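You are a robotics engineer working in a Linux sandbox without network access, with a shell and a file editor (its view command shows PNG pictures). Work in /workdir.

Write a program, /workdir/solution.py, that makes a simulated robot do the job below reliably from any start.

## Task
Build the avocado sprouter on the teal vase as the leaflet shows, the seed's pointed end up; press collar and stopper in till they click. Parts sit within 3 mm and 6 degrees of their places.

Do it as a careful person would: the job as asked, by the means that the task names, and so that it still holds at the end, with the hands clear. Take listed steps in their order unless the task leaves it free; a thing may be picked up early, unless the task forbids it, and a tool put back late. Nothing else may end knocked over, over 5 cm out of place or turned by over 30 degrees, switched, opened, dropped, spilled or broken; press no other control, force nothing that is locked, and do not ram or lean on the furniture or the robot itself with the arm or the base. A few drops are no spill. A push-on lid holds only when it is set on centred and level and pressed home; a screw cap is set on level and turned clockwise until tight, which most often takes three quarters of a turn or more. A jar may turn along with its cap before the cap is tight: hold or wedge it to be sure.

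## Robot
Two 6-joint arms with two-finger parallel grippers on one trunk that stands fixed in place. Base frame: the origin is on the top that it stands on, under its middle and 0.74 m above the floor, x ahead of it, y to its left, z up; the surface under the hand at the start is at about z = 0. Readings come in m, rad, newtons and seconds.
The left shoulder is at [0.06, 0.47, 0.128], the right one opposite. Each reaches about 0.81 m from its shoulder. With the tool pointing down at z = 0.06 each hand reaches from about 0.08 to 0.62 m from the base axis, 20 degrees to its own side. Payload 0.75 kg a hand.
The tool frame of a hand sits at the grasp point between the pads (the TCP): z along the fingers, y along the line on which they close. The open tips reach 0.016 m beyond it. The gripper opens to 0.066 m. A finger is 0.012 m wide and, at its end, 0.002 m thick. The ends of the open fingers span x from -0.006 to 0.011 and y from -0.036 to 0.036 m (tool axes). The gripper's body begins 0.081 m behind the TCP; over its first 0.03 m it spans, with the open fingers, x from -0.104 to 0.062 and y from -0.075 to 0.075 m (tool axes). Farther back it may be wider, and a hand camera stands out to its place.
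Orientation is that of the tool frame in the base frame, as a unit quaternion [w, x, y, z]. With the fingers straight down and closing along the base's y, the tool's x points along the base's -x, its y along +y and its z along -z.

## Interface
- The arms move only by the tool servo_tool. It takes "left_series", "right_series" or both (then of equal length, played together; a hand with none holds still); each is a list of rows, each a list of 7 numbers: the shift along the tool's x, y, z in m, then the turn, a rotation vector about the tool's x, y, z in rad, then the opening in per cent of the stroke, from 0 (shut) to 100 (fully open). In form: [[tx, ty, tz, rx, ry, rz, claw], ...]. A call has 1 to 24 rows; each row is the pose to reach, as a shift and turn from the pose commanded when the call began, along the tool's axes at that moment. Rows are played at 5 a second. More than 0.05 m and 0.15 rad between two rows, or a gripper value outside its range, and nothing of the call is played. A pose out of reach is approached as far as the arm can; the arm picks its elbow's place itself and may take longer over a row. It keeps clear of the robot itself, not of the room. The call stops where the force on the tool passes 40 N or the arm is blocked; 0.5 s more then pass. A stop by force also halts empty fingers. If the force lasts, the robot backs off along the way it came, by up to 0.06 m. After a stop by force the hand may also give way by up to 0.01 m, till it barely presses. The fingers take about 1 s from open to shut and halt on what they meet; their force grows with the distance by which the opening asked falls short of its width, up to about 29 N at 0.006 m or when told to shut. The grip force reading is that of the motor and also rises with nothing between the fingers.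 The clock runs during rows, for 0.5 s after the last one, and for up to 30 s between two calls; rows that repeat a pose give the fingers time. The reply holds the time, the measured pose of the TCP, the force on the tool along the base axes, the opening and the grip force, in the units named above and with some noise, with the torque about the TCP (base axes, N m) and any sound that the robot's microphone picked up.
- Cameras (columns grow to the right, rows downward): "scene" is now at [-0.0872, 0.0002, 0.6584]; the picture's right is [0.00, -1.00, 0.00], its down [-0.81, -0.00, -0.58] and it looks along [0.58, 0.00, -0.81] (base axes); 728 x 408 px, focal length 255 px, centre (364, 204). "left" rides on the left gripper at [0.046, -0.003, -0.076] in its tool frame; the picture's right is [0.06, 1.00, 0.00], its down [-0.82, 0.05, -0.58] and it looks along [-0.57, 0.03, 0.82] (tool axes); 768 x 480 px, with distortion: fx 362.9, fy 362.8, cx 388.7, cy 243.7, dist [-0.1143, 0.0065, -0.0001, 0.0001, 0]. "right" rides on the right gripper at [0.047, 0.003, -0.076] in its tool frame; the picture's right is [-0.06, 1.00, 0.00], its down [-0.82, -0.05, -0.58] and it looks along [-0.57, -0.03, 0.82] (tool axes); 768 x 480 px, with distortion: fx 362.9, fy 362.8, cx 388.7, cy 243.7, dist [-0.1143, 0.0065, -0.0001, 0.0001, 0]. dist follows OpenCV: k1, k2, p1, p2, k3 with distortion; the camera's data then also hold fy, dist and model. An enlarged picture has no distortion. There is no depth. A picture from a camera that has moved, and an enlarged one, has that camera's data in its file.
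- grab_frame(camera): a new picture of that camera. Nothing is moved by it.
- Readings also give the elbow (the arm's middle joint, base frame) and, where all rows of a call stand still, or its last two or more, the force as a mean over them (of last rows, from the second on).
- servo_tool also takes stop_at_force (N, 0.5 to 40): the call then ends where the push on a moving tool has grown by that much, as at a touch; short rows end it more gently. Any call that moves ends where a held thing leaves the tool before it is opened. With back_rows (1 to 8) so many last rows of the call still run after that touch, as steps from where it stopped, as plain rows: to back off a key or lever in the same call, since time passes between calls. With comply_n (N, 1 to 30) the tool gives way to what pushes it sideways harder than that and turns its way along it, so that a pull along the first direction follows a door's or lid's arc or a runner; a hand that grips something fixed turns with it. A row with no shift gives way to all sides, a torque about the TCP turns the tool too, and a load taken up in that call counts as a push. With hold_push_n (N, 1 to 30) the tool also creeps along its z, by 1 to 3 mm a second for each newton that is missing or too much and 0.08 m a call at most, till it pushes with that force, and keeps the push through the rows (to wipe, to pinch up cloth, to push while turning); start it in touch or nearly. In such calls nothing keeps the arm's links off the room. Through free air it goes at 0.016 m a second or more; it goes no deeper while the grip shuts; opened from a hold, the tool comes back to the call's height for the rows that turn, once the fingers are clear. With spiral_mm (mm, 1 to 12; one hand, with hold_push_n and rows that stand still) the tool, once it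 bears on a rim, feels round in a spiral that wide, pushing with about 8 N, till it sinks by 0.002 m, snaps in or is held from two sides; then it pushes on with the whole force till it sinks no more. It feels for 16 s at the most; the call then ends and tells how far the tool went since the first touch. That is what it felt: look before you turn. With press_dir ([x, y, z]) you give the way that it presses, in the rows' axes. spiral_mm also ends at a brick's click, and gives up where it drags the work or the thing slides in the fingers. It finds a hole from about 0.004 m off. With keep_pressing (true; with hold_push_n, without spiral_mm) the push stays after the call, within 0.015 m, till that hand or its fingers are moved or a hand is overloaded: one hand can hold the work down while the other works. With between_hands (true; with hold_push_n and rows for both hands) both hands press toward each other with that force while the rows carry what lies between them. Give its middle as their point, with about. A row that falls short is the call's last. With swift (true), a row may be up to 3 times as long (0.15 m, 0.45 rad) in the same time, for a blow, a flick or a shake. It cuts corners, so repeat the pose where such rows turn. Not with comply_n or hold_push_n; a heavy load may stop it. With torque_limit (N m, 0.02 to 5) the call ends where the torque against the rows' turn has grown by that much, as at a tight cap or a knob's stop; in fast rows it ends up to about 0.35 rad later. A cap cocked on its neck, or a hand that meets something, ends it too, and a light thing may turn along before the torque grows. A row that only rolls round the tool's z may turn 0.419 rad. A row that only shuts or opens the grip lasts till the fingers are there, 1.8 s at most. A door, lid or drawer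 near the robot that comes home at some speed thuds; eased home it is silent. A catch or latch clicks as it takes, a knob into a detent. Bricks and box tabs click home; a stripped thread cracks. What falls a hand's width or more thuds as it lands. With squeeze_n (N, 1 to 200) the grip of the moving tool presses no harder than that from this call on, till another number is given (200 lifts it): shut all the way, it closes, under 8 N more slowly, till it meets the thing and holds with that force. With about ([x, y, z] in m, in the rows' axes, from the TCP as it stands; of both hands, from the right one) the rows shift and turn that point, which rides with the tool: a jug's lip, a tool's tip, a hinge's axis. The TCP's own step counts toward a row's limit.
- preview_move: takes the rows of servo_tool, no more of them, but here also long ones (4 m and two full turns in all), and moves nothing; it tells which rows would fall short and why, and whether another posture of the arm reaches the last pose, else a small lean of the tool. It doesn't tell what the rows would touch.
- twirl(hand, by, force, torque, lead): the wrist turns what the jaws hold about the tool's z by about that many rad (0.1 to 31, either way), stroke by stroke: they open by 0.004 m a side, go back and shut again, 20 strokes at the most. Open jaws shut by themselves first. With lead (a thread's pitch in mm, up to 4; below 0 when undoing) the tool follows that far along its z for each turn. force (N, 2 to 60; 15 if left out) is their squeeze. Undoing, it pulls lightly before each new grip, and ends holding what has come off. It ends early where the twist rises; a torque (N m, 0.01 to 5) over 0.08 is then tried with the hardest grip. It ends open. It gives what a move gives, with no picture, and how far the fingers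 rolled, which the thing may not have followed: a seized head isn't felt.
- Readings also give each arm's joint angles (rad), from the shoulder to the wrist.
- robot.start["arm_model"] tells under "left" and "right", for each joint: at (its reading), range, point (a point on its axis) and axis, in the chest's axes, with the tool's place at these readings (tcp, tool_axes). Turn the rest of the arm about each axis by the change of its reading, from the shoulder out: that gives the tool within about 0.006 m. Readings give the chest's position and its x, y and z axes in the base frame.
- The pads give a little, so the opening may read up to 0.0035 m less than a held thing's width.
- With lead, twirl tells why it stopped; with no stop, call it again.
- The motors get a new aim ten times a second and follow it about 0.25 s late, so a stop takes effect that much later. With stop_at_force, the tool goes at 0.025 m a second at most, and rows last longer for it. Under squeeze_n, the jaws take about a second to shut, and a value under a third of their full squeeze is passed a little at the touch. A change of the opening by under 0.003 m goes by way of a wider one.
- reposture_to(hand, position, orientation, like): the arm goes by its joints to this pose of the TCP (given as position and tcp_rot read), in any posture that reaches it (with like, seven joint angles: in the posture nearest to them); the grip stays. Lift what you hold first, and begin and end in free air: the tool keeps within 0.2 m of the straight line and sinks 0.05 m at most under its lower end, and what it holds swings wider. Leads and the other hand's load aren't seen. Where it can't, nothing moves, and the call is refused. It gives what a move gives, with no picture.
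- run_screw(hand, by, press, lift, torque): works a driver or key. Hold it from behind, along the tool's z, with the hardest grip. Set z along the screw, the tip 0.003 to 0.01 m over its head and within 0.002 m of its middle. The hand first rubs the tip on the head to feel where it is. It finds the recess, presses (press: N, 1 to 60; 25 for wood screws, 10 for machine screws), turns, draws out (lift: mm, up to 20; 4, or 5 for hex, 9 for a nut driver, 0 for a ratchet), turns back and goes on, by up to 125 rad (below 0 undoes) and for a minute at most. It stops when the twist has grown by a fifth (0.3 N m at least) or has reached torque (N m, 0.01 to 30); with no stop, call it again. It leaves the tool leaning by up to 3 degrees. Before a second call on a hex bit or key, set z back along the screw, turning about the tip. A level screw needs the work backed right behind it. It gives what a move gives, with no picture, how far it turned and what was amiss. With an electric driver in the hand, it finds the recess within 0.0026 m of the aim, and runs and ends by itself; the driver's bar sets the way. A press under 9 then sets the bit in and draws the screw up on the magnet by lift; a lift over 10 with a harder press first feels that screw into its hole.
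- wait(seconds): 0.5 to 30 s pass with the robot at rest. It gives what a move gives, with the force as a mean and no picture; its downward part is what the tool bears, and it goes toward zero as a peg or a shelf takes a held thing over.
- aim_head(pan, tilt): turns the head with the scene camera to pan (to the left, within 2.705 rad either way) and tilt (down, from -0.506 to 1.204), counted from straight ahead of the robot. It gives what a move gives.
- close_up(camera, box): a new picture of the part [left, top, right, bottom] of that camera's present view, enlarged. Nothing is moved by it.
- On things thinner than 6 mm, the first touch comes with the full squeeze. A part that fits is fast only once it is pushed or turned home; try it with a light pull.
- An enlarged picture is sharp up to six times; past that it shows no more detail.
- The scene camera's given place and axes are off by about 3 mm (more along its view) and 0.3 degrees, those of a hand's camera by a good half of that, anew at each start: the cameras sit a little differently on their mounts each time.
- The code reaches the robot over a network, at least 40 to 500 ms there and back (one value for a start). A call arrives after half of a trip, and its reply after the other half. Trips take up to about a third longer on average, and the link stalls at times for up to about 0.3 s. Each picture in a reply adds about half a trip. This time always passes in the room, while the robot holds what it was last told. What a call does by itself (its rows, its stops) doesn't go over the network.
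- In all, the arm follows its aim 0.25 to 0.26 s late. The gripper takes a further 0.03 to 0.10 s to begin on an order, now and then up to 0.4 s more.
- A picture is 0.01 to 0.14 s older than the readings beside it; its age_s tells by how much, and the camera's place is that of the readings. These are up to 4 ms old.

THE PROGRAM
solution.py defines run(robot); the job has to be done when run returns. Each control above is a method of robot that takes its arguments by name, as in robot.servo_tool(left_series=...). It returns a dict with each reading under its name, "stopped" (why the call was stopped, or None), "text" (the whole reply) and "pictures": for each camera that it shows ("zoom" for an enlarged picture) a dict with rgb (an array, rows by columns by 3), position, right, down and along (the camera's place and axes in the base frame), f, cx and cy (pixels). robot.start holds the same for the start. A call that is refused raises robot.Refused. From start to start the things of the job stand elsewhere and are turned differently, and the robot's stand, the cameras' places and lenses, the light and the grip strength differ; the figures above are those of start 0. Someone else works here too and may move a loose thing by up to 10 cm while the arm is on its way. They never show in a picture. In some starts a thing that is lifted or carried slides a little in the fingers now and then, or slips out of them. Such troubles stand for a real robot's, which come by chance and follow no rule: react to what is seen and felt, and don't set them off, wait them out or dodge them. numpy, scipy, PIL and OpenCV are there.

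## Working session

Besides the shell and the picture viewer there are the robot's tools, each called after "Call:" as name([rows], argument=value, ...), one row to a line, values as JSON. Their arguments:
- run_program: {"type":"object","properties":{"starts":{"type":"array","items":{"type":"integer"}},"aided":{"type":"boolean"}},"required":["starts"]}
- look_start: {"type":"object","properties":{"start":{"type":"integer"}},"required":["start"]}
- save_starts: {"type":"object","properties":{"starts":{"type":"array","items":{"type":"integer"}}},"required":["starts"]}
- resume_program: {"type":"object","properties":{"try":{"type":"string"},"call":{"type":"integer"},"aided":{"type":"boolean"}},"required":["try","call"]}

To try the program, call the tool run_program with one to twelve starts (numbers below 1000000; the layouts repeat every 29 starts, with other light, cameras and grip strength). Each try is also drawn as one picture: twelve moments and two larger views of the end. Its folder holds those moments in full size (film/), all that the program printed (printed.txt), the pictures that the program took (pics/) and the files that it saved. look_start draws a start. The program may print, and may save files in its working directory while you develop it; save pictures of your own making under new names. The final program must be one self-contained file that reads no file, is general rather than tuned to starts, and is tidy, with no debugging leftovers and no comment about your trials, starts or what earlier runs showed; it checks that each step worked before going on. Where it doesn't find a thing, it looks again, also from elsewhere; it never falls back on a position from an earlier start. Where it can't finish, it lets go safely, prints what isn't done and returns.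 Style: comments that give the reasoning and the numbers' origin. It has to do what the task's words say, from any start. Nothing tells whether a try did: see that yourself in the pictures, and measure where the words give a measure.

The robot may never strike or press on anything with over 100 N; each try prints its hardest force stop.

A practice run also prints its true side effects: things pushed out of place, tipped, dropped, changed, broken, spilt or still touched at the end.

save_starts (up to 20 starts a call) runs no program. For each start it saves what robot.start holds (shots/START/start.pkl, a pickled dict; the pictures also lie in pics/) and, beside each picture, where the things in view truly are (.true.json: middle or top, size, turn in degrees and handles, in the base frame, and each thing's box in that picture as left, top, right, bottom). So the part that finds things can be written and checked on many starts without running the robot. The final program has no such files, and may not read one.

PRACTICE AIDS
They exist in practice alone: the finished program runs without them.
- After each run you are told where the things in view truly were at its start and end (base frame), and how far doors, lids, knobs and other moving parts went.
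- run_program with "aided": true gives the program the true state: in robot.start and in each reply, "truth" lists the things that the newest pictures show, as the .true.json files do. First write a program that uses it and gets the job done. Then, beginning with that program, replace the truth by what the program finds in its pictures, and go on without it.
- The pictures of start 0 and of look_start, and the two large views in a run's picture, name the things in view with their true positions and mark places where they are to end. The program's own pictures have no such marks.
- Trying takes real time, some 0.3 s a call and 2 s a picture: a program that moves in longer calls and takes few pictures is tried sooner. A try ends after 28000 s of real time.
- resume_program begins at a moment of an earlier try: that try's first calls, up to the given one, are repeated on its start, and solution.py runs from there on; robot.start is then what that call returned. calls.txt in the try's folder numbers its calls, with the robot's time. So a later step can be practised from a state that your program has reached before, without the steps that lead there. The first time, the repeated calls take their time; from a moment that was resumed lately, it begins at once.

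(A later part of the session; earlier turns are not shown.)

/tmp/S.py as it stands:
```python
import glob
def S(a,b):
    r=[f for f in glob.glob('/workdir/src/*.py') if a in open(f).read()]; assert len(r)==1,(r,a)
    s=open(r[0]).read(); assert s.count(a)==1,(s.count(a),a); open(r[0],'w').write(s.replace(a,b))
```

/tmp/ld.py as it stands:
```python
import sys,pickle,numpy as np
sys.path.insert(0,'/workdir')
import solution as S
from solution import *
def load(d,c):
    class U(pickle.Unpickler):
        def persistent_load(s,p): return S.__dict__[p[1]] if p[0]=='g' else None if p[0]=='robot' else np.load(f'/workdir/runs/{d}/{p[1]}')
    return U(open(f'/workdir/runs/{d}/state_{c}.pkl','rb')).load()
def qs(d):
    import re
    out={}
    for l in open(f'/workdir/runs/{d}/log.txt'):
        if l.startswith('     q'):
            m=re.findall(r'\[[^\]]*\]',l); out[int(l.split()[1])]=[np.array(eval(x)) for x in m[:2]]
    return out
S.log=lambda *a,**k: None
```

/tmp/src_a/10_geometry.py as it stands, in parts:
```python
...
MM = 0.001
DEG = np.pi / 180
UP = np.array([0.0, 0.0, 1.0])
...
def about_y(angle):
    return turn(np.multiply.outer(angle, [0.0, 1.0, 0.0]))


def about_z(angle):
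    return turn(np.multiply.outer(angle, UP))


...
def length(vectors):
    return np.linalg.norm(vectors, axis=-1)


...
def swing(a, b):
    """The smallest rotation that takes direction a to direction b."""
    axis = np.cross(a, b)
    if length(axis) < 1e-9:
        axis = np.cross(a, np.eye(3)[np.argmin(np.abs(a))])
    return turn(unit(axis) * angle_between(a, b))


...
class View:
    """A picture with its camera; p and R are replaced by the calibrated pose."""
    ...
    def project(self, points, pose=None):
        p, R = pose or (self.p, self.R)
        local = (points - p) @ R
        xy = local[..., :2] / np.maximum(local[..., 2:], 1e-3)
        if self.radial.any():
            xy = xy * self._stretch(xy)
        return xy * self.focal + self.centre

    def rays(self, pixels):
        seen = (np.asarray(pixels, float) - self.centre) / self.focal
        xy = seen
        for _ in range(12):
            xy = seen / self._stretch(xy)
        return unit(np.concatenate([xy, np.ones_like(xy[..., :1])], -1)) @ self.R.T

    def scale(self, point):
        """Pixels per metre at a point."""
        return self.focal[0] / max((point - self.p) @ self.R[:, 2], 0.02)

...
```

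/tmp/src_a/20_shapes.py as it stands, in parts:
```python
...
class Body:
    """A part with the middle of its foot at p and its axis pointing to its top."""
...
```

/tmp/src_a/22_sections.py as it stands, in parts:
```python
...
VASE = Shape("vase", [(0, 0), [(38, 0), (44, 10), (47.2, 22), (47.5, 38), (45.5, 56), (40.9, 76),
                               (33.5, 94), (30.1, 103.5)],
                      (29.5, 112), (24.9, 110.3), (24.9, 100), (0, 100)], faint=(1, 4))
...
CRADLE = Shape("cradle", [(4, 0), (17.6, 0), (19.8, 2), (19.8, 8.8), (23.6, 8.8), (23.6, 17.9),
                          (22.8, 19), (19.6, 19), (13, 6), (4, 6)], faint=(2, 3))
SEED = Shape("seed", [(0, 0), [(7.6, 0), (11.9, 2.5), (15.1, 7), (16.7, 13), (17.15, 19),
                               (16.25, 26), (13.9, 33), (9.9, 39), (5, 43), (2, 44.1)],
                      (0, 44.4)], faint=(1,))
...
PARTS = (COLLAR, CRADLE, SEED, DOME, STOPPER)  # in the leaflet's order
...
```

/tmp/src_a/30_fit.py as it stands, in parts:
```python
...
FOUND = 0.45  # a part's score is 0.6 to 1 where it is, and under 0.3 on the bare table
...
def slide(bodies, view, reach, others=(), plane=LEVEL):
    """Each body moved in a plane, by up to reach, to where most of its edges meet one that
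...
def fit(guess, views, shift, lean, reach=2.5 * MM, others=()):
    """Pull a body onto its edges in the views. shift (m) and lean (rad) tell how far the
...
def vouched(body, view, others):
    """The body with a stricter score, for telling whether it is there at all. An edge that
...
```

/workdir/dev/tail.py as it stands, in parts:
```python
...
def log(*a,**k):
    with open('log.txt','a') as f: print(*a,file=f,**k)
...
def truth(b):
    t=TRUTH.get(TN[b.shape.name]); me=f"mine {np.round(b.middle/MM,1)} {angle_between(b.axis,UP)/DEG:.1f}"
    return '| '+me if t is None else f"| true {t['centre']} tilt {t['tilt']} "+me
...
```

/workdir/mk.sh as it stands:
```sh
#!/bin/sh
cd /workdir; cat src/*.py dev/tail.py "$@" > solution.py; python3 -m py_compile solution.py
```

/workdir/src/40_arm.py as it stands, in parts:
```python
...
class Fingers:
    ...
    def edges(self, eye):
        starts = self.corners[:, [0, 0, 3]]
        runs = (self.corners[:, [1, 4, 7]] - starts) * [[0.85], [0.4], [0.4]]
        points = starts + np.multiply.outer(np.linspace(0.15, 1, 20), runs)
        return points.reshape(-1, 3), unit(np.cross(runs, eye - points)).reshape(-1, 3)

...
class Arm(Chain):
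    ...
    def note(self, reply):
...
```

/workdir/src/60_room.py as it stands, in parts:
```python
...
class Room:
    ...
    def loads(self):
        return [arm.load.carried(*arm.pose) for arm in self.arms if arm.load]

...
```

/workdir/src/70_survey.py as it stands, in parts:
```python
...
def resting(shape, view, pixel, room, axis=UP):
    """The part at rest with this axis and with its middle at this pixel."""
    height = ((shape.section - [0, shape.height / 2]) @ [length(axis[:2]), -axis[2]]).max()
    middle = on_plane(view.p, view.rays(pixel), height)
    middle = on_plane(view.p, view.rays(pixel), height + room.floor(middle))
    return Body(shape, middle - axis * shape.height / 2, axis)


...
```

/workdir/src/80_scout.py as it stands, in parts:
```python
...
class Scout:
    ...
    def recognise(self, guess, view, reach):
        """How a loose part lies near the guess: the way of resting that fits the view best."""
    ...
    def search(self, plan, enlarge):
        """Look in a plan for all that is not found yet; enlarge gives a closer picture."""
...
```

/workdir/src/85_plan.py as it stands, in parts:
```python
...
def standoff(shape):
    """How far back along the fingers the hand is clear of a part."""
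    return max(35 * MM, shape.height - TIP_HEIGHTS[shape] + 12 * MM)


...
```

Call:
run_program(starts=[287,288,289,290,291,292,293,294,295,296,297,298])

```text
start 287: the program ran to its end; ended at 650 s after 378 calls; force stops 0; side effects: none; picture: runs/070_start287/film.png
truly, at the start (base frame, m): sprouting vase middle [0.291, 0.147, 0.056], turned -89.0 degrees; seed cradle middle [0.354, 0.033, 0.01], turned -140.0 degrees; avocado seed middle [0.177, -0.077, 0.022], turned 93.0 degrees; glass dome middle [0.258, 0.031, 0.042], turned 139.0 degrees; cork collar middle [0.447, -0.126, 0.011], turned 179.0 degrees; vent stopper middle [0.331, -0.192, 0.017], turned -119.0 degrees; sprouter parts tray middle [0.322, -0.17, 0.007], turned -90.0 degrees; sprouter leaflet middle [0.602, 0.028, 0.133], turned -92.0 degrees
truly, at the end (base frame, m): sprouting vase middle [0.291, 0.147, 0.056], turned -89.0 degrees; seed cradle middle [0.291, 0.148, 0.126], turned -154.0 degrees; avocado seed middle [0.291, 0.147, 0.145], turned 108.0 degrees; glass dome middle [0.29, 0.149, 0.167], turned 142.0 degrees; cork collar middle [0.291, 0.147, 0.115], turned -13.0 degrees; vent stopper middle [0.29, 0.149, 0.211], turned -60.0 degrees
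[54] collar right 2.15 pitch 17 [0.12 0.08 0.  ]
[87] collar left 0.68 pitch 9 [0.287 0.144 0.104]
[96] Setback: the collar is no longer where it was
[111] collar left 0.96 pitch 17 [0.286 0.144 0.104]
[146] press
[156]    heard snap stopped None
[160] cradle left 0.75 pitch 10 [0.289 0.146 0.117]
[195] seed left 0.68 pitch 18 [0.29  0.146 0.122]
[232]   peck failed seed [-0.4 -1.1  0.5]
[256] dome left 0.35 pitch 10 [0.289 0.146 0.124]
[296] stopper right 2.05 pitch 2 [ 0.14 -0.08  0.  ]
[328] stopper left 0.7 pitch 17 [0.288 0.147 0.199]
[372]    heard snap stopped None
The sprouter is built.

start 288: the program ran to its end; ended at 633 s after 342 calls; force stops 0; side effects: none; picture: runs/070_start288/film.png
truly, at the start (base frame, m): sprouting vase middle [0.342, 0.057, 0.056], turned 79.0 degrees; seed cradle middle [0.141, -0.225, 0.01], turned -19.0 degrees; avocado seed middle [0.439, -0.193, 0.022], turned -128.0 degrees; glass dome middle [0.173, 0.027, 0.042], turned 146.0 degrees; cork collar middle [0.333, -0.204, 0.016], turned 7.0 degrees; vent stopper middle [0.458, -0.106, 0.012], turned -3.0 degrees; sprouter parts tray middle [0.322, -0.17, 0.007], turned -90.0 degrees; sprouter leaflet middle [0.609, -0.059, 0.133], turned -92.0 degrees
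truly, at the end (base frame, m): sprouting vase middle [0.342, 0.057, 0.056], turned 79.0 degrees; seed cradle middle [0.342, 0.057, 0.126], turned 11.0 degrees; avocado seed middle [0.341, 0.058, 0.145], turned -70.0 degrees; glass dome middle [0.342, 0.058, 0.167], turned 161.0 degrees; cork collar middle [0.342, 0.057, 0.115], turned 21.0 degrees; vent stopper middle [0.342, 0.058, 0.211], turned 43.0 degrees
[54] collar right 1.02 pitch 18 [0.342 0.052 0.104]
[60] Setback: the collar is no longer where it was
[74] collar right 1.01 pitch 18 [0.341 0.051 0.104]
[117] press
[126]    heard snap stopped None
[131] cradle right 1.32 pitch 17 [0.345 0.052 0.118]
[174] seed right 1.1 pitch 26 [0.345 0.052 0.123]
[209]   peck failed seed [ 0.9 -1.1  0.7]
[229] dome left 0.44 pitch 18 [0.345 0.052 0.125]
[269] stopper right 2.13 pitch 10 [0.24 0.   0.  ]
[307] stopper left 0.74 pitch 17 [0.346 0.051 0.2  ]
[336]    heard snap stopped None
The sprouter is built.

start 289: the program ran to its end; ended at 690 s after 400 calls; force stops 0; side effects: none; picture: runs/070_start289/film.png
truly, at the start (base frame, m): sprouting vase middle [0.338, 0.076, 0.056], turned 73.0 degrees; seed cradle middle [0.123, -0.123, 0.01], turned -22.0 degrees; avocado seed middle [0.238, 0.117, 0.022], turned -48.0 degrees; glass dome middle [0.294, -0.183, 0.047], turned 75.0 degrees; cork collar middle [0.189, 0.034, 0.011], turned 155.0 degrees; vent stopper middle [0.085, -0.242, 0.012], turned -100.0 degrees; sprouter leaflet middle [0.543, -0.019, 0.133], turned -91.0 degrees; sprouter parts tray middle [0.272, -0.17, 0.007], turned -90.0 degrees
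truly, at the end (base frame, m): sprouting vase middle [0.338, 0.076, 0.056], turned 73.0 degrees; seed cradle middle [0.183, -0.07, 0.023], turned -16.0 degrees; avocado seed middle [0.238, 0.117, 0.022], turned -48.0 degrees; glass dome middle [0.294, -0.183, 0.047], turned 74.0 degrees; cork collar middle [0.338, 0.076, 0.115], turned 142.0 degrees; vent stopper middle [0.085, -0.242, 0.012], turned -100.0 degrees
[55] collar left 0.67 pitch 11 [0.332 0.075 0.104]
[64] Setback: the collar is no longer where it was
[79] collar left 0.74 pitch 10 [0.332 0.075 0.104]
[118] press
[128]    heard snap stopped None
[132] cradle left 0.81 pitch 17 [0.336 0.076 0.118]
[152]    heard thud stopped stopped in row 10 (left hand): the held thing left the tool; the commanded pose is now the measured one
[152] Setback: the left arm was stopped: stopped in row 10 (left hand): the held thing left the tool; the commanded pose is now the measured one
[167] cradle left 0.77 pitch 18 [0.334 0.076 0.117]
[177] Setback: the cradle is no longer where it was
[191] cradle left 0.86 pitch 17 [0.334 0.076 0.117]
[203] Setback: the cradle is no longer where it was
[217] cradle left 1.06 pitch 18 [0.334 0.076 0.117]
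[227] Setback: the cradle is no longer where it was
[241] cradle left 1.21 pitch 18 [0.334 0.076 0.117]
[251] Setback: the cradle is no longer where it was
[265] cradle left 1.19 pitch 10 [0.333 0.075 0.117]
[275] Setback: the cradle is no longer where it was
[289] cradle right 1.25 pitch 25 [0.333 0.075 0.117]
[298] Setback: the cradle is no longer where it was
[311] cradle right 1.29 pitch 25 [0.334 0.076 0.117]
[322] Setback: the cradle is no longer where it was
[335] cradle left 1.42 pitch 10 [0.333 0.076 0.117]
[341] Setback: the cradle is no longer where it was
[354] cradle right 1.44 pitch 25 [0.333 0.076 0.117]
[360] Setback: the cradle is no longer where it was
[373] cradle left 1.46 pitch 3 [0.333 0.076 0.117]
[379] Setback: the cradle is no longer where it was
[392] cradle right 1.53 pitch 25 [0.333 0.076 0.117]
[398] Setback: the cradle is no longer where it was
Not done: the cradle is not in its place; the seed is not in its place; the dome is not in its place; the stopper is not in its place; last setback: the cradle is no longer where it was

start 290: the program ran to its end; ended at 753 s after 427 calls; force stops 0; side effects: none; picture: runs/070_start290/film.png
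truly, at the start (base frame, m): sprouting vase middle [0.332, 0.074, 0.056], turned 119.0 degrees; seed cradle middle [0.438, -0.219, 0.01], turned 23.0 degrees; avocado seed middle [0.149, -0.231, 0.022], turned 28.0 degrees; glass dome middle [0.244, -0.322, 0.042], turned -26.0 degrees; cork collar middle [0.215, 0.005, 0.011], turned 158.0 degrees; vent stopper middle [0.2, -0.082, 0.013], turned -94.0 degrees; sprouter parts tray middle [0.322, -0.17, 0.007], turned -90.0 degrees; sprouter leaflet middle [0.592, -0.034, 0.133], turned -86.0 degrees
truly, at the end (base frame, m): sprouting vase middle [0.406, 0.075, 0.056], turned 114.0 degrees; seed cradle middle [0.405, 0.076, 0.126], turned 127.0 degrees; avocado seed middle [0.405, 0.076, 0.145], turned 57.0 degrees; glass dome middle [0.405, 0.075, 0.167], turned 49.0 degrees; cork collar middle [0.406, 0.075, 0.115], turned -172.0 degrees; vent stopper middle [0.405, 0.075, 0.211], turned -100.0 degrees
[54] Setback: the vase is no longer where it was
[67] collar left 0.7 pitch 10 [0.406 0.071 0.104]
[100]    heard snap stopped None
[107] cradle right 2.15 pitch 10 [0.16 0.   0.  ]
[141] cradle left 0.75 pitch 9 [0.407 0.072 0.117]
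[184] seed right 2.07 pitch 2 [ 0.12 -0.06  0.  ]
[216] seed left 0.71 pitch 10 [0.407 0.072 0.122]
[254]   peck failed seed [1.2 0.3 0.1]
[276] dome right 1.9 pitch 2 [ 0.12 -0.06  0.  ]
[306] dome left 0.47 pitch 17 [0.407 0.071 0.125]
[344] stopper right 4.64 pitch -41 [0.24 0.02 0.  ]
[379] stopper left 0.9 pitch 18 [0.406 0.071 0.199]
[413] press
[422]    heard snap, pop stopped None
[423]    heard snap stopped None
[424]    heard pop stopped None
[425]    heard snap stopped None
The sprouter is built.

start 291: the program ran to its end; ended at 819 s after 418 calls; force stops 0; side effects: none; picture: runs/070_start291/film.png
truly, at the start (base frame, m): sprouting vase middle [0.326, 0.101, 0.056], turned -81.0 degrees; seed cradle middle [0.053, -0.306, 0.01], turned 24.0 degrees; avocado seed middle [0.348, -0.016, 0.022], turned -75.0 degrees; glass dome middle [0.242, -0.289, 0.047], turned 102.0 degrees; cork collar middle [0.239, -0.134, 0.016], turned 167.0 degrees; vent stopper middle [0.411, -0.236, 0.012], turned 45.0 degrees; sprouter leaflet middle [0.55, -0.024, 0.133], turned -89.0 degrees; sprouter parts tray middle [0.272, -0.22, 0.007], turned -90.0 degrees
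truly, at the end (base frame, m): sprouting vase middle [0.326, 0.101, 0.056], turned -81.0 degrees; seed cradle middle [0.326, 0.101, 0.126], turned 53.0 degrees; avocado seed middle [0.326, 0.101, 0.145], turned -89.0 degrees; glass dome middle [0.326, 0.102, 0.167], turned 148.0 degrees; cork collar middle [0.326, 0.101, 0.115], turned -89.0 degrees; vent stopper middle [0.326, 0.102, 0.211], turned 104.0 degrees; sprouter parts tray middle [0.272, -0.22, 0.007], turned -90.0 degrees
[53] collar left 0.97 pitch 26 [0.328 0.1   0.104]
[60] Setback: the collar is no longer where it was
[75] collar right 1.57 pitch 25 [0.328 0.1   0.104]
[131] press
[138]    heard snap stopped None
[143] cradle right 2.55 pitch -12 [ 0.12 -0.06  0.  ]
[176] cradle left 0.77 pitch 16 [0.331 0.101 0.117]
[214] seed left 0.75 pitch 10 [0.331 0.101 0.123]
[266] dome right 1.74 pitch 3 [0.16 0.   0.  ]
[298] dome left 0.37 pitch 10 [0.331 0.101 0.125]
[331] stopper right 2.06 pitch 10 [ 0.24 -0.02  0.  ]
[366] stopper left 0.7 pitch 17 [0.331 0.101 0.199]
[403] press
[412]    heard snap, pop stopped None
[414]    heard snap stopped None
The sprouter is built.

start 292: the program ran to its end; ended at 551 s after 283 calls; force stops 0; side effects: none; picture: runs/070_start292/film.png
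truly, at the start (base frame, m): sprouting vase middle [0.204, 0.077, 0.056], turned 73.0 degrees; seed cradle middle [0.184, -0.033, 0.01], turned -63.0 degrees; avocado seed middle [0.417, -0.289, 0.022], turned 138.0 degrees; glass dome middle [0.246, -0.398, 0.042], turned 156.0 degrees; cork collar middle [0.257, -0.22, 0.016], turned 124.0 degrees; vent stopper middle [0.101, -0.18, 0.012], turned -116.0 degrees; sprouter leaflet middle [0.504, 0.031, 0.133], turned -93.0 degrees; sprouter parts tray middle [0.222, -0.22, 0.007], turned -90.0 degrees
truly, at the end (base frame, m): sprouting vase middle [0.204, 0.077, 0.056], turned 73.0 degrees; seed cradle middle [0.205, 0.077, 0.126], turned -78.0 degrees; avocado seed middle [0.205, 0.078, 0.145], turned -173.0 degrees; glass dome middle [0.205, 0.076, 0.167], turned -51.0 degrees; cork collar middle [0.204, 0.077, 0.115], turned 153.0 degrees; vent stopper middle [0.205, 0.076, 0.211], turned -117.0 degrees
[55] collar right 0.91 pitch 17 [0.205 0.075 0.104]
[97] press
[106]    heard snap stopped None
[111] cradle left 0.8 pitch 10 [0.207 0.076 0.118]
[148] seed right 0.88 pitch 17 [0.208 0.077 0.123]
[201] dome right 1.17 pitch 25 [0.207 0.077 0.125]
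[243] stopper left 1.18 pitch 25 [0.208 0.076 0.199]
[277]    heard snap stopped None
The sprouter is built.

start 293: the program ran to its end; ended at 510 s after 307 calls; force stops 0; side effects: none; picture: runs/070_start293/film.png
truly, at the start (base frame, m): sprouting vase middle [0.288, 0.074, 0.056], turned 81.0 degrees; seed cradle middle [0.4, -0.029, 0.011], turned 40.0 degrees; avocado seed middle [0.113, -0.314, 0.022], turned 135.0 degrees; glass dome middle [0.188, -0.062, 0.042], turned 55.0 degrees; cork collar middle [0.372, -0.258, 0.016], turned 96.0 degrees; vent stopper middle [0.377, 0.149, 0.012], turned -173.0 degrees; sprouter parts tray middle [0.322, -0.17, 0.007], turned -90.0 degrees; sprouter leaflet middle [0.59, -0.091, 0.133], turned -90.0 degrees
truly, at the end (base frame, m): sprouting vase middle [0.288, 0.074, 0.056], turned 81.0 degrees; seed cradle middle [0.287, 0.073, 0.126], turned 52.0 degrees; avocado seed middle [0.287, 0.074, 0.145], turned -4.0 degrees; glass dome middle [0.287, 0.074, 0.167], turned 70.0 degrees; cork collar middle [0.288, 0.074, 0.115], turned 96.0 degrees; vent stopper middle [0.287, 0.074, 0.211], turned 170.0 degrees
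[54] collar right 1.13 pitch 17 [0.291 0.074 0.104]
[93] press
[103]    heard snap stopped None
[108] cradle left 0.87 pitch 22 [0.293 0.074 0.118]
[147] seed right 1.76 pitch 24 [0.294 0.074 0.123]
[192]   peck failed seed [0.5 1.7 0.3]
[216] dome left 0.4 pitch 18 [0.293 0.074 0.125]
[253] stopper left 0.79 pitch 17 [0.293 0.074 0.2  ]
[262] Setback: the stopper is no longer where it was
[273] stopper left 0.77 pitch 10 [0.293 0.075 0.199]
[301]    heard snap stopped None
The sprouter is built.

start 294: the program ran to its end; ended at 758 s after 422 calls; force stops 0; side effects: none; picture: runs/070_start294/film.png
truly, at the start (base frame, m): sprouting vase middle [0.312, 0.149, 0.056], turned 12.0 degrees; seed cradle middle [0.13, -0.237, 0.01], turned -45.0 degrees; avocado seed middle [0.424, 0.025, 0.022], turned 170.0 degrees; glass dome middle [0.319, -0.335, 0.042], turned 80.0 degrees; cork collar middle [0.381, -0.195, 0.016], turned -136.0 degrees; vent stopper middle [0.396, -0.277, 0.017], turned -151.0 degrees; sprouter parts tray middle [0.322, -0.17, 0.007], turned -90.0 degrees; sprouter leaflet middle [0.608, -0.065, 0.133], turned -86.0 degrees
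truly, at the end (base frame, m): sprouting vase middle [0.312, 0.149, 0.056], turned 12.0 degrees; seed cradle middle [0.311, 0.15, 0.126], turned -30.0 degrees; avocado seed middle [0.312, 0.149, 0.145], turned 124.0 degrees; glass dome middle [0.311, 0.15, 0.167], turned 140.0 degrees; cork collar middle [0.312, 0.149, 0.115], turned -61.0 degrees; vent stopper middle [0.311, 0.15, 0.211], turned -91.0 degrees
[53] collar right 2.05 pitch 10 [0.16 0.   0.  ]
[89] collar left 0.65 pitch 9 [0.303 0.148 0.104]
[123] press
[132]    heard snap stopped None
[136] cradle right 2.19 pitch 3 [0.16 0.   0.  ]
[167] cradle left 0.68 pitch 9 [0.307 0.149 0.118]
[209] seed left 0.7 pitch 18 [0.307 0.149 0.122]
[218] Setback: the seed is no longer where it was
[231] seed left 0.75 pitch 10 [0.303 0.148 0.123]
[272] dome right 1.69 pitch 10 [0.16 0.   0.  ]
[305] dome left 0.34 pitch 10 [0.307 0.149 0.125]
[343] stopper right 2.42 pitch 10 [0.16 0.   0.  ]
[376] stopper left 0.7 pitch 9 [0.306 0.15  0.199]
[411] press
[419]    heard snap stopped None
The sprouter is built.

start 295: the program ran to its end; ended at 559 s after 317 calls; force stops 0; side effects: none; picture: runs/070_start295/film.png
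truly, at the start (base frame, m): sprouting vase middle [0.273, 0.091, 0.056], turned -99.0 degrees; seed cradle middle [0.418, -0.031, 0.011], turned 35.0 degrees; avocado seed middle [0.324, -0.34, 0.022], turned 133.0 degrees; glass dome middle [0.193, -0.059, 0.042], turned 44.0 degrees; cork collar middle [0.356, -0.118, 0.016], turned -90.0 degrees; vent stopper middle [0.266, -0.129, 0.017], turned -37.0 degrees; sprouter parts tray middle [0.322, -0.17, 0.007], turned -90.0 degrees; sprouter leaflet middle [0.597, 0.022, 0.133], turned -84.0 degrees
truly, at the end (base frame, m): sprouting vase middle [0.273, 0.091, 0.056], turned -99.0 degrees; seed cradle middle [0.273, 0.091, 0.126], turned 52.0 degrees; avocado seed middle [0.273, 0.091, 0.145], turned 150.0 degrees; glass dome middle [0.273, 0.091, 0.167], turned 59.0 degrees; cork collar middle [0.273, 0.091, 0.115], turned -59.0 degrees; vent stopper middle [0.273, 0.091, 0.211], turned -37.0 degrees
[54] collar right 1.04 pitch 25 [0.274 0.089 0.104]
[60] Setback: the collar is no longer where it was
[74] collar right 1.06 pitch 17 [0.272 0.088 0.104]
[113] press
[121]    heard snap stopped None
[126] cradle right 0.93 pitch 19 [0.275 0.089 0.118]
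[171] seed right 1.25 pitch 24 [0.275 0.088 0.123]
[221] dome left 0.4 pitch 18 [0.275 0.088 0.125]
[269] stopper left 1.14 pitch 25 [0.276 0.089 0.2  ]
[306] press
[314]    heard snap stopped None
The sprouter is built.

start 296: the program ran to its end; ended at 565 s after 314 calls; force stops 0; side effects: none; picture: runs/070_start296/film.png
truly, at the start (base frame, m): sprouting vase middle [0.248, 0.066, 0.056], turned 78.0 degrees; seed cradle middle [0.111, -0.137, 0.011], turned -168.0 degrees; avocado seed middle [0.256, -0.267, 0.027], turned 90.0 degrees; glass dome middle [0.119, 0.019, 0.042], turned 131.0 degrees; cork collar middle [0.383, -0.219, 0.011], turned 93.0 degrees; vent stopper middle [0.103, -0.227, 0.013], turned -89.0 degrees; sprouter leaflet middle [0.483, 0.117, 0.133], turned -98.0 degrees; sprouter parts tray middle [0.222, -0.17, 0.007], turned -90.0 degrees
truly, at the end (base frame, m): sprouting vase middle [0.248, 0.066, 0.056], turned 78.0 degrees; seed cradle middle [0.248, 0.065, 0.126], turned 88.0 degrees; avocado seed middle [0.248, 0.065, 0.145], turned 93.0 degrees; glass dome middle [0.249, 0.065, 0.167], turned 176.0 degrees; cork collar middle [0.248, 0.066, 0.115], turned 132.0 degrees; vent stopper middle [0.249, 0.065, 0.211], turned -144.0 degrees
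[48] collar right 0.82 pitch 18 [0.246 0.068 0.104]
[54] Setback: the collar is no longer where it was
[68] collar right 0.84 pitch 17 [0.246 0.068 0.104]
[104]    heard snap stopped None
[111] cradle right 1.12 pitch 12 [0.25  0.067 0.116]
[151] seed right 0.99 pitch 17 [0.248 0.067 0.123]
[197] dome left 0.38 pitch 10 [0.248 0.068 0.125]
[232] stopper right 4.09 pitch -42 [ 0.1  -0.08  0.  ]
[264] stopper left 0.78 pitch 17 [0.25  0.068 0.2  ]
[302] press
[311]    heard snap stopped None
The sprouter is built.

start 297: the program ran to its end; ended at 1005 s after 543 calls; force stops 0; side effects: none; picture: runs/070_start297/film.png
truly, at the start (base frame, m): sprouting vase middle [0.3, 0.051, 0.056], turned -82.0 degrees; seed cradle middle [0.409, 0.066, 0.01], turned -51.0 degrees; avocado seed middle [0.187, -0.072, 0.022], turned 16.0 degrees; glass dome middle [0.228, -0.342, 0.042], turned -125.0 degrees; cork collar middle [0.365, -0.153, 0.016], turned 16.0 degrees; vent stopper middle [0.312, -0.115, 0.017], turned 54.0 degrees; sprouter parts tray middle [0.322, -0.17, 0.007], turned -90.0 degrees; sprouter leaflet middle [0.605, 0.051, 0.133], turned -93.0 degrees
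truly, at the end (base frame, m): sprouting vase middle [0.3, 0.051, 0.056], turned -82.0 degrees; seed cradle middle [0.408, -0.047, 0.017], turned -165.0 degrees; avocado seed middle [0.187, -0.072, 0.022], turned 16.0 degrees; glass dome middle [0.228, -0.342, 0.042], turned -125.0 degrees; cork collar middle [0.3, 0.051, 0.115], turned 33.0 degrees; vent stopper middle [0.312, -0.115, 0.017], turned 54.0 degrees
[53] collar right 0.82 pitch 17 [0.3   0.051 0.104]
[89] press
[98]    heard snap stopped None
[102] cradle left 0.91 pitch 9 [0.301 0.052 0.118]
[123]    heard thud stopped stopped in row 12 (left hand): the held thing left the tool; the commanded pose is now the measured one
[123] Setback: the left arm was stopped: stopped in row 12 (left hand): the held thing left the tool; the commanded pose is now the measured one
[167] Setback: the cradle was not found
[179] cradle right 11.71 pitch -34 [0.115 0.092 0.024]
[189] Setback: the cradle is no longer where it was
[233] Setback: the cradle was not found
[275] Setback: the cradle was not found
[317] Setback: the cradle was not found
[359] Setback: the cradle was not found
[401] Setback: the cradle was not found
[442] Setback: the cradle was not found
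[453] cradle right 8.95 pitch 10 [0.135 0.012 0.024]
[459] Setback: the cradle is no longer where it was
[502] Setback: the cradle was not found
[543] Setback: the cradle was not found
Not done: the cradle is not in its place; the seed is not in its place; the dome is not in its place; the stopper is not in its place; last setback: the cradle was not found

start 298: the program ran to its end; ended at 528 s after 309 calls; force stops 0; side effects: none; picture: runs/070_start298/film.png
truly, at the start (base frame, m): sprouting vase middle [0.307, 0.086, 0.056], turned 20.0 degrees; seed cradle middle [0.174, -0.227, 0.01], turned 148.0 degrees; avocado seed middle [0.309, -0.307, 0.022], turned 51.0 degrees; glass dome middle [0.291, -0.241, 0.047], turned 90.0 degrees; cork collar middle [0.361, -0.154, 0.016], turned 130.0 degrees; vent stopper middle [0.172, -0.128, 0.012], turned 29.0 degrees; sprouter parts tray middle [0.322, -0.17, 0.007], turned -90.0 degrees; sprouter leaflet middle [0.582, -0.107, 0.133], turned -97.0 degrees
truly, at the end (base frame, m): sprouting vase middle [0.307, 0.086, 0.056], turned 20.0 degrees; seed cradle middle [0.307, 0.086, 0.126], turned -168.0 degrees; avocado seed middle [0.308, 0.085, 0.145], turned 19.0 degrees; glass dome middle [0.307, 0.086, 0.167], turned 135.0 degrees; cork collar middle [0.307, 0.086, 0.115], turned 101.0 degrees; vent stopper middle [0.307, 0.086, 0.211], turned 45.0 degrees
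[53] collar right 1.18 pitch 25 [0.305 0.086 0.104]
[92] press
[100]    heard snap stopped None
[104] cradle right 1.41 pitch 25 [0.304 0.086 0.118]
[142] seed right 1.36 pitch 25 [0.303 0.085 0.123]
[191] dome right 1.67 pitch 10 [0.16 0.   0.  ]
[223] dome left 0.36 pitch 9 [0.304 0.086 0.126]
[260] stopper left 0.82 pitch 25 [0.305 0.086 0.2  ]
[297] press
[306]    heard snap stopped None
The sprouter is built.
```

```bash
cd /workdir; grep -v '^     q' runs/070_start289/log.txt | sed -n '/^\[152\] Setback/,/^\[203\]/p' | grep 'cradle\|standoff' | cut -c1-130; echo; grep -v '^     q' runs/070_start297/log.txt | sed -n '/^\[123\] Setback/,/^\[189\]/p' | grep 'cradle\|standoff' | grep -v 'spot cradle 0.0' | cut -c1-130; python3 - <<'E'
import cv2,numpy as np,glob,pickle
def pick(d,lo,hi):
    out=[]
    for f in sorted(glob.glob(f'runs/{d}/dbg_*.pkl')):
        c=int(f.split('dbg_')[1][:3])
        if lo<c<=hi and pickle.load(open(f,'rb'))[1][0][0]=='cradle': out.append(f[:-3]+'jpg')
    return out
a=pick('070_start289',152,177); b=pick('070_start297',123,189); print(a,b)
ims=[cv2.resize(cv2.imread(f),(560,340)) for f in (a[0],a[-1],b[0],b[-1])]
cv2.imwrite('/tmp/a.png',np.vstack([np.hstack(ims[:2]),np.hstack(ims[2:])]))
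E
```

```text
  perched? cradle 0.37
  spot cradle 0.72
    cradle [0.9, 0.43, 0.32, 0.34, 0.42, 0.39]
  found cradle [-0.01  0.    1.  ] | mine [185.3 -71.3  15. ] 0.4
  confirm cradle zoom_on 0.7
[167] cradle left 0.77 pitch 18 [0.334 0.076 0.117]
  confirm cradle look_at 0.59
    cradle [0.37, 0.28, 0.37, 0.36, 0.24, 0.37, 0.22]
  standoff [-3.  -3.5  0.4] [0.   0.04 1.  ] 0.37 | mine [182.3 -74.8  15.3] 2.1
[177] Setback: the cradle is no longer where it was
  perched? cradle 0.36
  spot cradle 0.72
    cradle [0.89, 0.42, 0.33, 0.31, 0.43, 0.36]
  found cradle [-0.01  0.    1.  ] | mine [185.3 -71.3  15. ] 0.4
  confirm cradle zoom_on 0.69
[191] cradle left 0.86 pitch 17 [0.334 0.076 0.117]
  confirm cradle look_at 0.32
    cradle [0.37, 0.32, 0.27, 0.3, 0.3, 0.33, 0.21]
  standoff [-7.8 -6.3 -5.2] [-0.02  0.08  1.  ] 0.37 | mine [177.5 -77.7   9.8] 4.5
[203] Setback: the cradle is no longer where it was

  perched? cradle 0.26
  spot cradle 0.76
    cradle [0.39, 0.35, 0.41, 0.31, 0.4, 0.33]
  spot cradle 0.73
    cradle [0.31, 0.41, 0.24, 0.33, 0.22, 0.23]
  spot cradle 0.79
    cradle [0.25, 0.31, 0.39, 0.27, 0.28, 0.31]
[167] Setback: the cradle was not found
  perched? cradle 0.3
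  spot cradle 0.76
    cradle [0.4, 0.5, 0.32, 0.34, 0.31, 0.41]
  found cradle [-0.06 -0.13 -0.99] | mine [417.3 -45.4   9.4] 171.7
  confirm cradle zoom_on 0.64
[179] cradle right 11.71 pitch -34 [0.115 0.092 0.024]
  confirm cradle zoom_on 0.66
    cradle [0.32, 0.44, 0.34, 0.33, 0.33, 0.31, 0.22]
  standoff [-5.5  5.  -0. ] [-0.04  0.11 -0.99] 0.44 | mine [411.8 -40.4   9.3] 173.5
[189] Setback: the cradle is no longer where it was
['runs/070_start289/dbg_163_find.jpg', 'runs/070_start289/dbg_177_standoff.jpg'] ['runs/070_start297/dbg_133_find.jpg', 'runs/070_start297/dbg_144_find.jpg', 'runs/070_start297/dbg_159_find.jpg', 'runs/070_start297/dbg_175_find.jpg', 'runs/070_start297/dbg_189_standoff.jpg']
```

View /tmp/a.png

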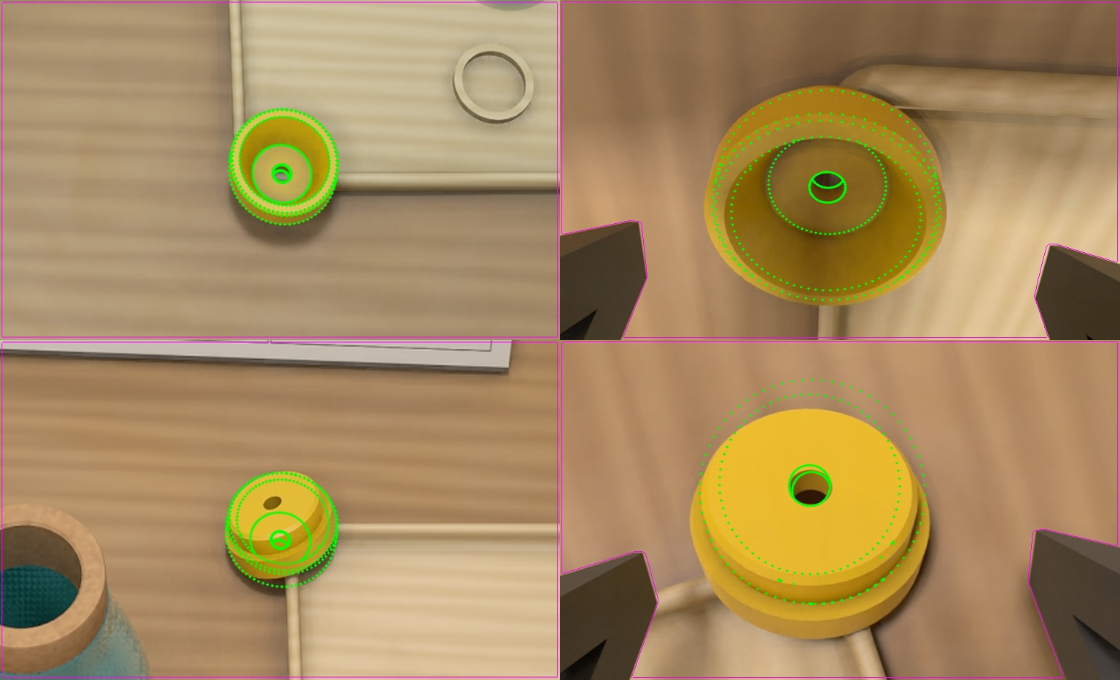

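```bash
cd /workdir; cat > /tmp/sl.py <<'E'
import glob,re,numpy as np
n=0
for f in sorted(glob.glob('runs/0[4-7]*/log.txt')):
    L=[l for l in open(f) if not l.startswith('     q')]; part=None; n+=1; loads=[]
    for l in L:
        m=re.match(r'\[(\d+)\] (collar|cradle|seed|dome|stopper) (left|right)',l)
        if m: part=m.group(2,3); loads=[]; c0=int(m.group(1))
        if l.startswith('  load '):
            v=np.fromstring(re.search(r'\[([^\]]*)\]',l).group(1),sep=' '); loads.append(v)
            if np.linalg.norm(v)>3.5: print(f[5:17],part,'SLID',len(loads),v)
        if 'Setback' in l and ('left the tool' in l or 'slipped' in l): print(f[5:17],part,'OUT',re.findall(r'row \d+|slipped',l),int(l[1:l.index(']')])-c0,loads)
print(n)
E
python3 /tmp/sl.py; grep -n -A6 'def slippage' src/*.py
```

```text
043_start121 ('dome', 'left') OUT ['row 12'] 18 [array([-1.2,  1.7, -0.1])]
043_start129 ('collar', 'left') SLID 2 [0.7 0.2 6.4]
043_start129 ('seed', 'left') SLID 2 [-0.4  0.2  5.6]
044_start131 ('seed', 'left') SLID 1 [-4.7  1.8  5.3]
044_start131 ('seed', 'left') SLID 2 [ 2.3  0.4 -4.2]
044_start134 ('dome', 'right') SLID 1 [ 2.9 -0.8 15.1]
044_start134 ('dome', 'right') OUT ['row 5'] 14 [array([ 2.9, -0.8, 15.1])]
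044_start139 ('seed', 'left') SLID 1 [-0.   1.6 -3.2]
044_start139 ('seed', 'left') SLID 2 [-2.   0.2  3.9]
044_start139 ('dome', 'left') SLID 2 [ 0.5 -0.1  9.2]
044_start142 ('collar', 'left') SLID 1 [ 3.5  0.4 -0.4]
049_start143 ('dome', 'left') OUT ['row 11'] 20 [array([-0.2,  0.5, -0.2])]
049_start143 ('dome', 'right') OUT ['row 13'] 21 [array([0.6, 0.6, 0.8])]
049_start145 ('cradle', 'right') SLID 4 [2.4 0.  5.5]
049_start146 ('dome', 'left') OUT ['row 8'] 19 [array([ 0.2,  0.8, -0. ])]
054_start143 ('seed', 'right') SLID 2 [2.7 0.  7.5]
054_start145 ('cradle', 'right') SLID 2 [2.7 0.  5.9]
054_start146 ('cradle', 'left') SLID 2 [ 1.6 -0.   3.2]
054_start157 ('seed', 'right') SLID 2 [ 0.4 -0.   4.7]
054_start159 ('dome', 'left') OUT ['row 8'] 21 [array([-0. ,  0.3, -0.7])]
054_start159 ('dome', 'left') SLID 3 [ 1.7 -0.1  5.6]
057_start174 ('cradle', 'right') OUT ['row 2'] 24 [array([-0.1,  0.3, -0.1]), array([1.4, 0.1, 1.9])]
057_start175 ('stopper', 'right') SLID 2 [1.2 0.  4.1]
057_start179 ('dome', 'left') SLID 2 [ 1.2 -0.   5.3]
057_start179 ('dome', 'left') SLID 3 [1.7 0.  4.1]
057_start179 ('stopper', 'left') SLID 2 [1.7 0.  3.2]
057_start183 ('seed', 'left') SLID 2 [-1.8  0.2  6.7]
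057_start183 ('dome', 'left') SLID 2 [ 3.1  0.  12.5]
057_start185 ('cradle', 'right') SLID 2 [2.2 0.  5.4]
059_start100 ('stopper', 'right') SLID 2 [1.6 0.  6.1]
059_start187 ('dome', 'right') SLID 1 [-0.4  0.4 18.2]
059_start188 ('dome', 'left') OUT ['row 7'] 20 [array([ 0. ,  0.5, -0.3])]
059_start60/ ('dome', 'right') SLID 1 [ 4.   0.1 11.1]
059_start60/ ('dome', 'right') SLID 2 [3.  0.1 7.9]
059_start60/ ('stopper', 'left') SLID 2 [2.4 0.  5.4]
060_start60/ ('dome', 'left') SLID 4 [ 2.3 -0.   7.6]
060_start60/ ('seed', 'left') SLID 1 [-5.5  0.5  1.1]
060_start60/ ('dome', 'left') SLID 2 [1.1 0.  6.8]
061_start187 ('stopper', 'right') SLID 2 [ 0.2 -0.1  7.5]
061_start197 ('dome', 'right') SLID 1 [2.5 0.7 9.5]
061_start202 ('cradle', 'left') OUT ['row 10'] 25 [array([ 0.1,  0.3, -0.1])]
061_start202 ('dome', 'right') OUT ['row 9'] 21 [array([ 0.3,  0.7, -0.4])]
063_start205 ('dome', 'right') SLID 1 [ 6.2  0.4 11.8]
063_start205 ('stopper', 'left') SLID 2 [ 1.6 -0.   3.3]
063_start207 ('cradle', 'right') SLID 1 [ 0.8  0.7 16.3]
063_start207 ('cradle', 'right') OUT ['row 1'] 17 [array([ 0.8,  0.7, 16.3])]
063_start217 ('seed', 'right') SLID 2 [ 3.  -0.   7.9]
064_start239 ('collar', 'right') SLID 2 [1.  0.  3.8]
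064_start241 ('stopper', 'left') SLID 2 [0.8 0.  3.7]
064_start249 ('stopper', 'right') SLID 2 [ 0.2 -0.   6.4]
064_start251 ('collar', 'right') SLID 2 [ 1.3 -0.   4.5]
064_start254 ('dome', 'right') OUT ['row 9'] 18 [array([-0.1,  0.5, -0.1])]
064_start254 ('dome', 'left') SLID 2 [-0.7 -0.   5.1]
065_start254 ('stopper', 'right') SLID 2 [-2.7  0.1  3.5]
067_start260 ('dome', 'left') SLID 1 [0.1 0.3 6.3]
067_start264 ('cradle', 'left') SLID 2 [ 2.4 -0.   5.9]
067_start269 ('seed', 'right') SLID 2 [1.  0.  3.7]
067_start271 ('seed', 'right') SLID 2 [-0.5  0.   3.7]
068_start275 ('seed', 'right') SLID 2 [ 2.8 -0.1  6.5]
069_start280 ('collar', 'left') SLID 2 [1.6 0.  6.6]
069_start285 ('cradle', 'right') SLID 2 [2.6 0.  5. ]
070_start289 ('cradle', 'left') OUT ['row 10'] 20 [array([1.3, 0.2, 2.1])]
070_start297 ('cradle', 'left') OUT ['row 12'] 21 [array([-0.3,  0.4, -0.1])]
167
src/22_sections.py:54:def slippage(shape):
src/22_sections.py-55-    """How far a carried part may slide down, beyond the usual margins, and still be held.
src/22_sections.py-56-    Only the dome has such a length of straight wall above the pads."""
src/22_sections.py-57-    return 30 * MM * (shape is DOME)
src/22_sections.py-58-
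src/22_sections.py-59-
src/22_sections.py-60-def plug_depth(shape):
```

```bash
cd /workdir; python3 - <<'E'
exec(open('/tmp/S.py').read())
S('''        favour = 0.12 if shape is SEED else 0.05
        return max(found, key=lambda body: body.score + favour * (body.axis[2] > 0.5))
''','''        favour = 0.12 if shape is SEED else 0.05
        best = max(found, key=lambda body: body.score + favour * (body.axis[2] > 0.5))
        if best.score < 0.75 and shape in PARTS:
            # Among so many poses one fits a little better by chance; a true one does much better.
            rival = self.tumbled(shape, view, pixel, reach, others)
            if rival.score > max(best.score, FOUND) + 0.15:
                note("  tumbled", shape.name, round(best.score, 2), round(rival.score, 2), np.round(rival.axis, 2), truth(rival))  # DEBUG
                return rival
        return best

    def tumbled(self, shape, view, pixel, reach, others):
        """How a part lies that may have come to rest on the tray's rim or against another part:
        any way up, and off the ground. Its size in the picture tells how far off."""
        guesses = [resting(shape, view, pixel, self.room, axis, lift)
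                   for axis in ALL_WAYS for lift in (0, 10 * MM)]
        guesses = sorted(slide(guesses, view, reach, others), key=score_of)[-10:]
        slack = swing(UP, view.rays(pixel)) * [2 * MM, 2 * MM, 6 * MM]
        for _ in range(2):
            guesses = [fit(body, [view], slack, 8 * DEG, others=others) for body in guesses]
            guesses = sorted(guesses, key=score_of)[-4:]
        log("    any way", [round(b.score, 2) for b in guesses])  # DEBUG
        return vouched(guesses[-1], view, others)
''')
S('''def resting(shape, view, pixel, room, axis=UP):
    """The part at rest with this axis and with its middle at this pixel."""
    height = ((shape.section - [0, shape.height / 2]) @ [length(axis[:2]), -axis[2]]).max()
''','''def resting(shape, view, pixel, room, axis=UP, lift=0.0):
    """The part on the ground, or so far over it, with this axis and its middle at this pixel."""
    height = lift + ((shape.section - [0, shape.height / 2]) @ [length(axis[:2]), -axis[2]]).max()
''')
S('''

class Scout:
''','''# Directions spread evenly over the sphere by the golden angle, some 16 degrees apart.
ALL_WAYS = about_z(np.arange(160) * 137.5 * DEG) @ about_y(np.arccos(np.linspace(-1, 1, 160))) @ UP


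class Scout:
''')
E
./mk.sh; cat >> /tmp/ld.py <<'E'
import glob,cv2,time
SH={s.name:s for s in (VASE,*PARTS)}
def dbg(f):
    d,bs,rb,nb,tr=pickle.load(open(f,'rb')); v=View.__new__(View); v.__dict__.update(d)
    v.rgb=cv2.imdecode(d['rgb'],1); v.open=np.float32(cv2.imdecode(d['open'],0)); v.log=np.log(v.rgb.astype(np.float32)+12)
    B=lambda b:Body(SH.get(b[0],VASE),*b[1:])
    return v,[B(b) for b in bs],[B(b) for b in rb]
def draw(v,b,size=(400,250)):
    im=(255*(v.rgb[...,::-1]/255.)**.7).astype(np.uint8).copy()
    for u in v.project(b.edges(v)[0]): cv2.circle(im,tuple(int(x) for x in u*16),22,(0,255,0),-1,cv2.LINE_AA,4)
    return cv2.resize(im,size,interpolation=cv2.INTER_AREA)
S.note=lambda *a,**k: None
E
cat > /tmp/tb.py <<'E'
exec(open('/tmp/ld.py').read())
for d,c,fs in (('070_start289',165,['163_find','177_standoff','203_standoff','298_standoff']),('070_start297',177,['133_find','144_find','159_find','189_standoff'])):
    c=max(int(f.split('_')[-1][:-4]) for f in glob.glob(f'runs/{d}/state_*')); job=load(d,c)
    for f in fs:
        v,bs,rb=dbg(f'runs/{d}/dbg_{f}.pkl'); job.room.bodies={b.shape:b for b in rb}; t=time.time()
        S.log=lambda *a: print('   ',*a) if 'any' in a[0] else None
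        b=job.scout.recognise(Body(bs[0].shape,bs[0].p,bs[0].axis),v,0.025 if 'find' in f else 0.012)
        print(d,f,round(bs[0].score,2),round(b.score,2),np.round(b.middle/MM,1),np.round(b.axis,2),round(time.time()-t,1))
E
python3 /tmp/tb.py
```

```text
070_start289 163_find 0.9 0.9 [185.3 -71.3  15. ] [-0.01  0.    1.  ] 1.2
        any way [0.93, 0.93, 0.93, 0.93]
070_start289 177_standoff 0.37 0.93 [182.2 -70.3  22.2] [ 0. -0.  1.] 3.5
        any way [0.95, 0.95, 0.95, 0.95]
070_start289 203_standoff 0.37 0.95 [182.  -70.7  22.3] [-0. -0.  1.] 3.2
        any way [0.91, 0.91, 0.91, 0.91]
070_start289 298_standoff 0.35 0.91 [181.8 -69.4  22.1] [0. 0. 1.] 3.2
        any way [0.79, 0.8, 0.8, 0.8]
070_start297 133_find 0.39 0.8 [411.2 -46.   16.8] [-0.18 -0.29 -0.94] 7.0
        any way [0.7, 0.73, 0.76, 0.77]
070_start297 144_find 0.41 0.8 [410.6 -45.2  17.1] [-0.19 -0.29 -0.94] 8.3
        any way [0.64, 0.65, 0.65, 0.65]
070_start297 159_find 0.39 0.65 [411.2 -46.7  16.9] [-0.21 -0.31 -0.93] 8.3
        any way [0.57, 0.57, 0.57, 0.58]
070_start297 189_standoff 0.44 0.43 [411.9 -40.5   9.3] [-0.04  0.1  -0.99] 3.0
```

```bash
cd /workdir; cat > /tmp/tb2.py <<'E'
exec(open('/tmp/ld.py').read())
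d='070_start297'
c=max(int(f.split('_')[-1][:-4]) for f in glob.glob(f'runs/{d}/state_*')); job=load(d,c); ims=[]
for f in ['189_standoff','133_find']:
    v,bs,rb=dbg(f'runs/{d}/dbg_{f}.pkl')
    b=job.scout.tumbled(CRADLE,v,v.project(bs[0].middle),0.012,[]); print(b.score,b.middle,b.axis)
    im=draw(v,b,tuple(v.size)); u=v.project(b.middle); r=int(v.scale(b.middle)*0.03)
    ims.append(cv2.resize(cv2.getRectSubPix(im,(2*r,2*r),tuple(map(float,u))),(560,560),interpolation=cv2.INTER_CUBIC))
cv2.imwrite('/tmp/a.png',np.hstack(ims))
E
python3 /tmp/tb2.py
```

```text
0.5525112748146057 [ 0.41072684 -0.04705428  0.01814058] [-0.20204085 -0.24557719 -0.94808825]
0.7999507784843445 [ 0.4113303  -0.04605866  0.01662339] [-0.1807493  -0.29265211 -0.93898053]
```

View /tmp/a.png

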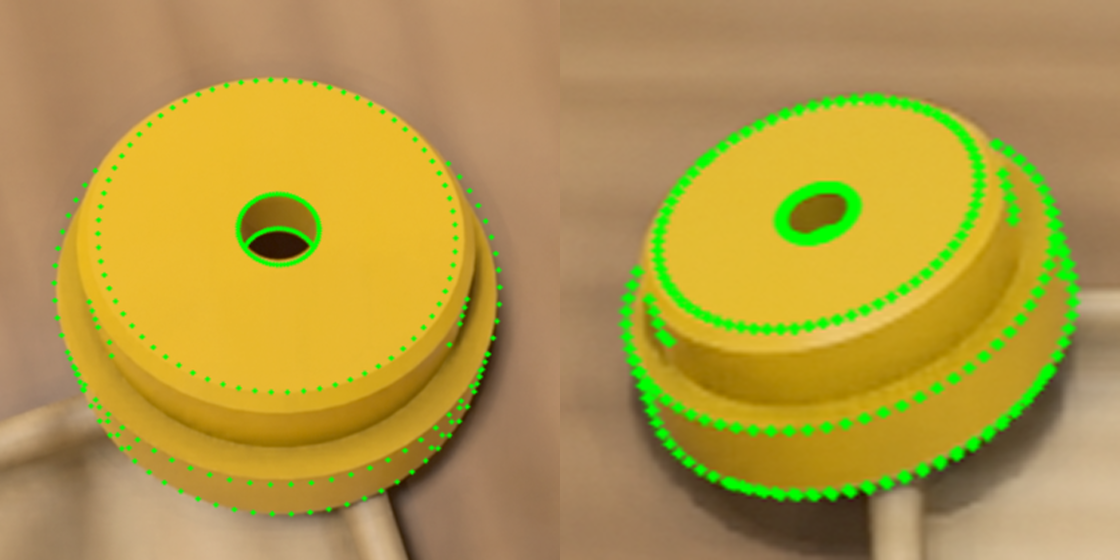

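```bash
cd /workdir; cat > /tmp/ud.py <<'E'
exec(open('/tmp/ld.py').read())
from collections import defaultdict
D=defaultdict(list)
for f in sorted(glob.glob('runs/0[3-7]*/dbg_*standoff.pkl')):
    try: b=pickle.load(open(f,'rb'))[1][0]
    except Exception: continue
    if b[2][2]<0.5: D[b[0]].append((f,round(float(b[2][2]),1),round(b[3],2)))
pickle.dump(dict(D),open('/tmp/ud.pkl','wb'))
for k,v in D.items(): print(k,[(f[5:8]+f[14:17],a,s) for f,a,s in v])
E
python3 /tmp/ud.py
```

```text
stopper [('03858/', -0.0, 0.98), ('03877/', -1.0, 0.74), ('03877/', -0.0, 0.99), ('041106', -1.0, 0.72), ('041106', -0.0, 0.97), ('04187/', -0.0, 0.97), ('043122', -0.0, 0.99), ('044135', -1.0, 0.72), ('044135', -0.0, 0.98), ('049145', -0.0, 0.97), ('049151', -0.0, 0.99), ('054145', -0.0, 0.98), ('057174', -0.0, 0.97), ('059100', -1.0, 0.74), ('059100', -0.0, 0.93), ('059180', 0.0, 0.98), ('059193', -1.0, 0.75), ('059193', -0.0, 0.99), ('061203', -0.0, 0.98), ('063222', -1.0, 0.71), ('063222', 0.1, 0.47), ('064251', -1.0, 0.76), ('064251', -0.0, 0.97), ('065254', -1.0, 0.96), ('065254', -0.0, 0.98), ('067261', -0.0, 0.99), ('067267', -0.0, 0.99), ('068267', -0.0, 0.99), ('069280', -1.0, 0.68), ('069280', -0.0, 0.98), ('070290', -0.0, 0.97), ('070296', -0.0, 0.98)]
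collar [('041100', 0.0, 0.11), ('068272', 0.0, 0.1)]
dome [('043121', 0.0, 0.66), ('043124', -0.0, 0.14), ('044134', -0.0, 0.63), ('049143', -0.0, 0.65), ('049146', -0.0, 0.57), ('055143', 0.0, 0.69), ('064254', 0.0, 0.66), ('067261', -0.0, 0.2)]
seed [('057177', 0.0, 0.16)]
cradle [('061202', 0.0, 0.88), ('067262', 0.0, 0.21), ('070289', -1.0, 0.39), ('070289', -0.0, 0.34), ('070297', -1.0, 0.44), ('070297', -0.0, 0.37)]
```

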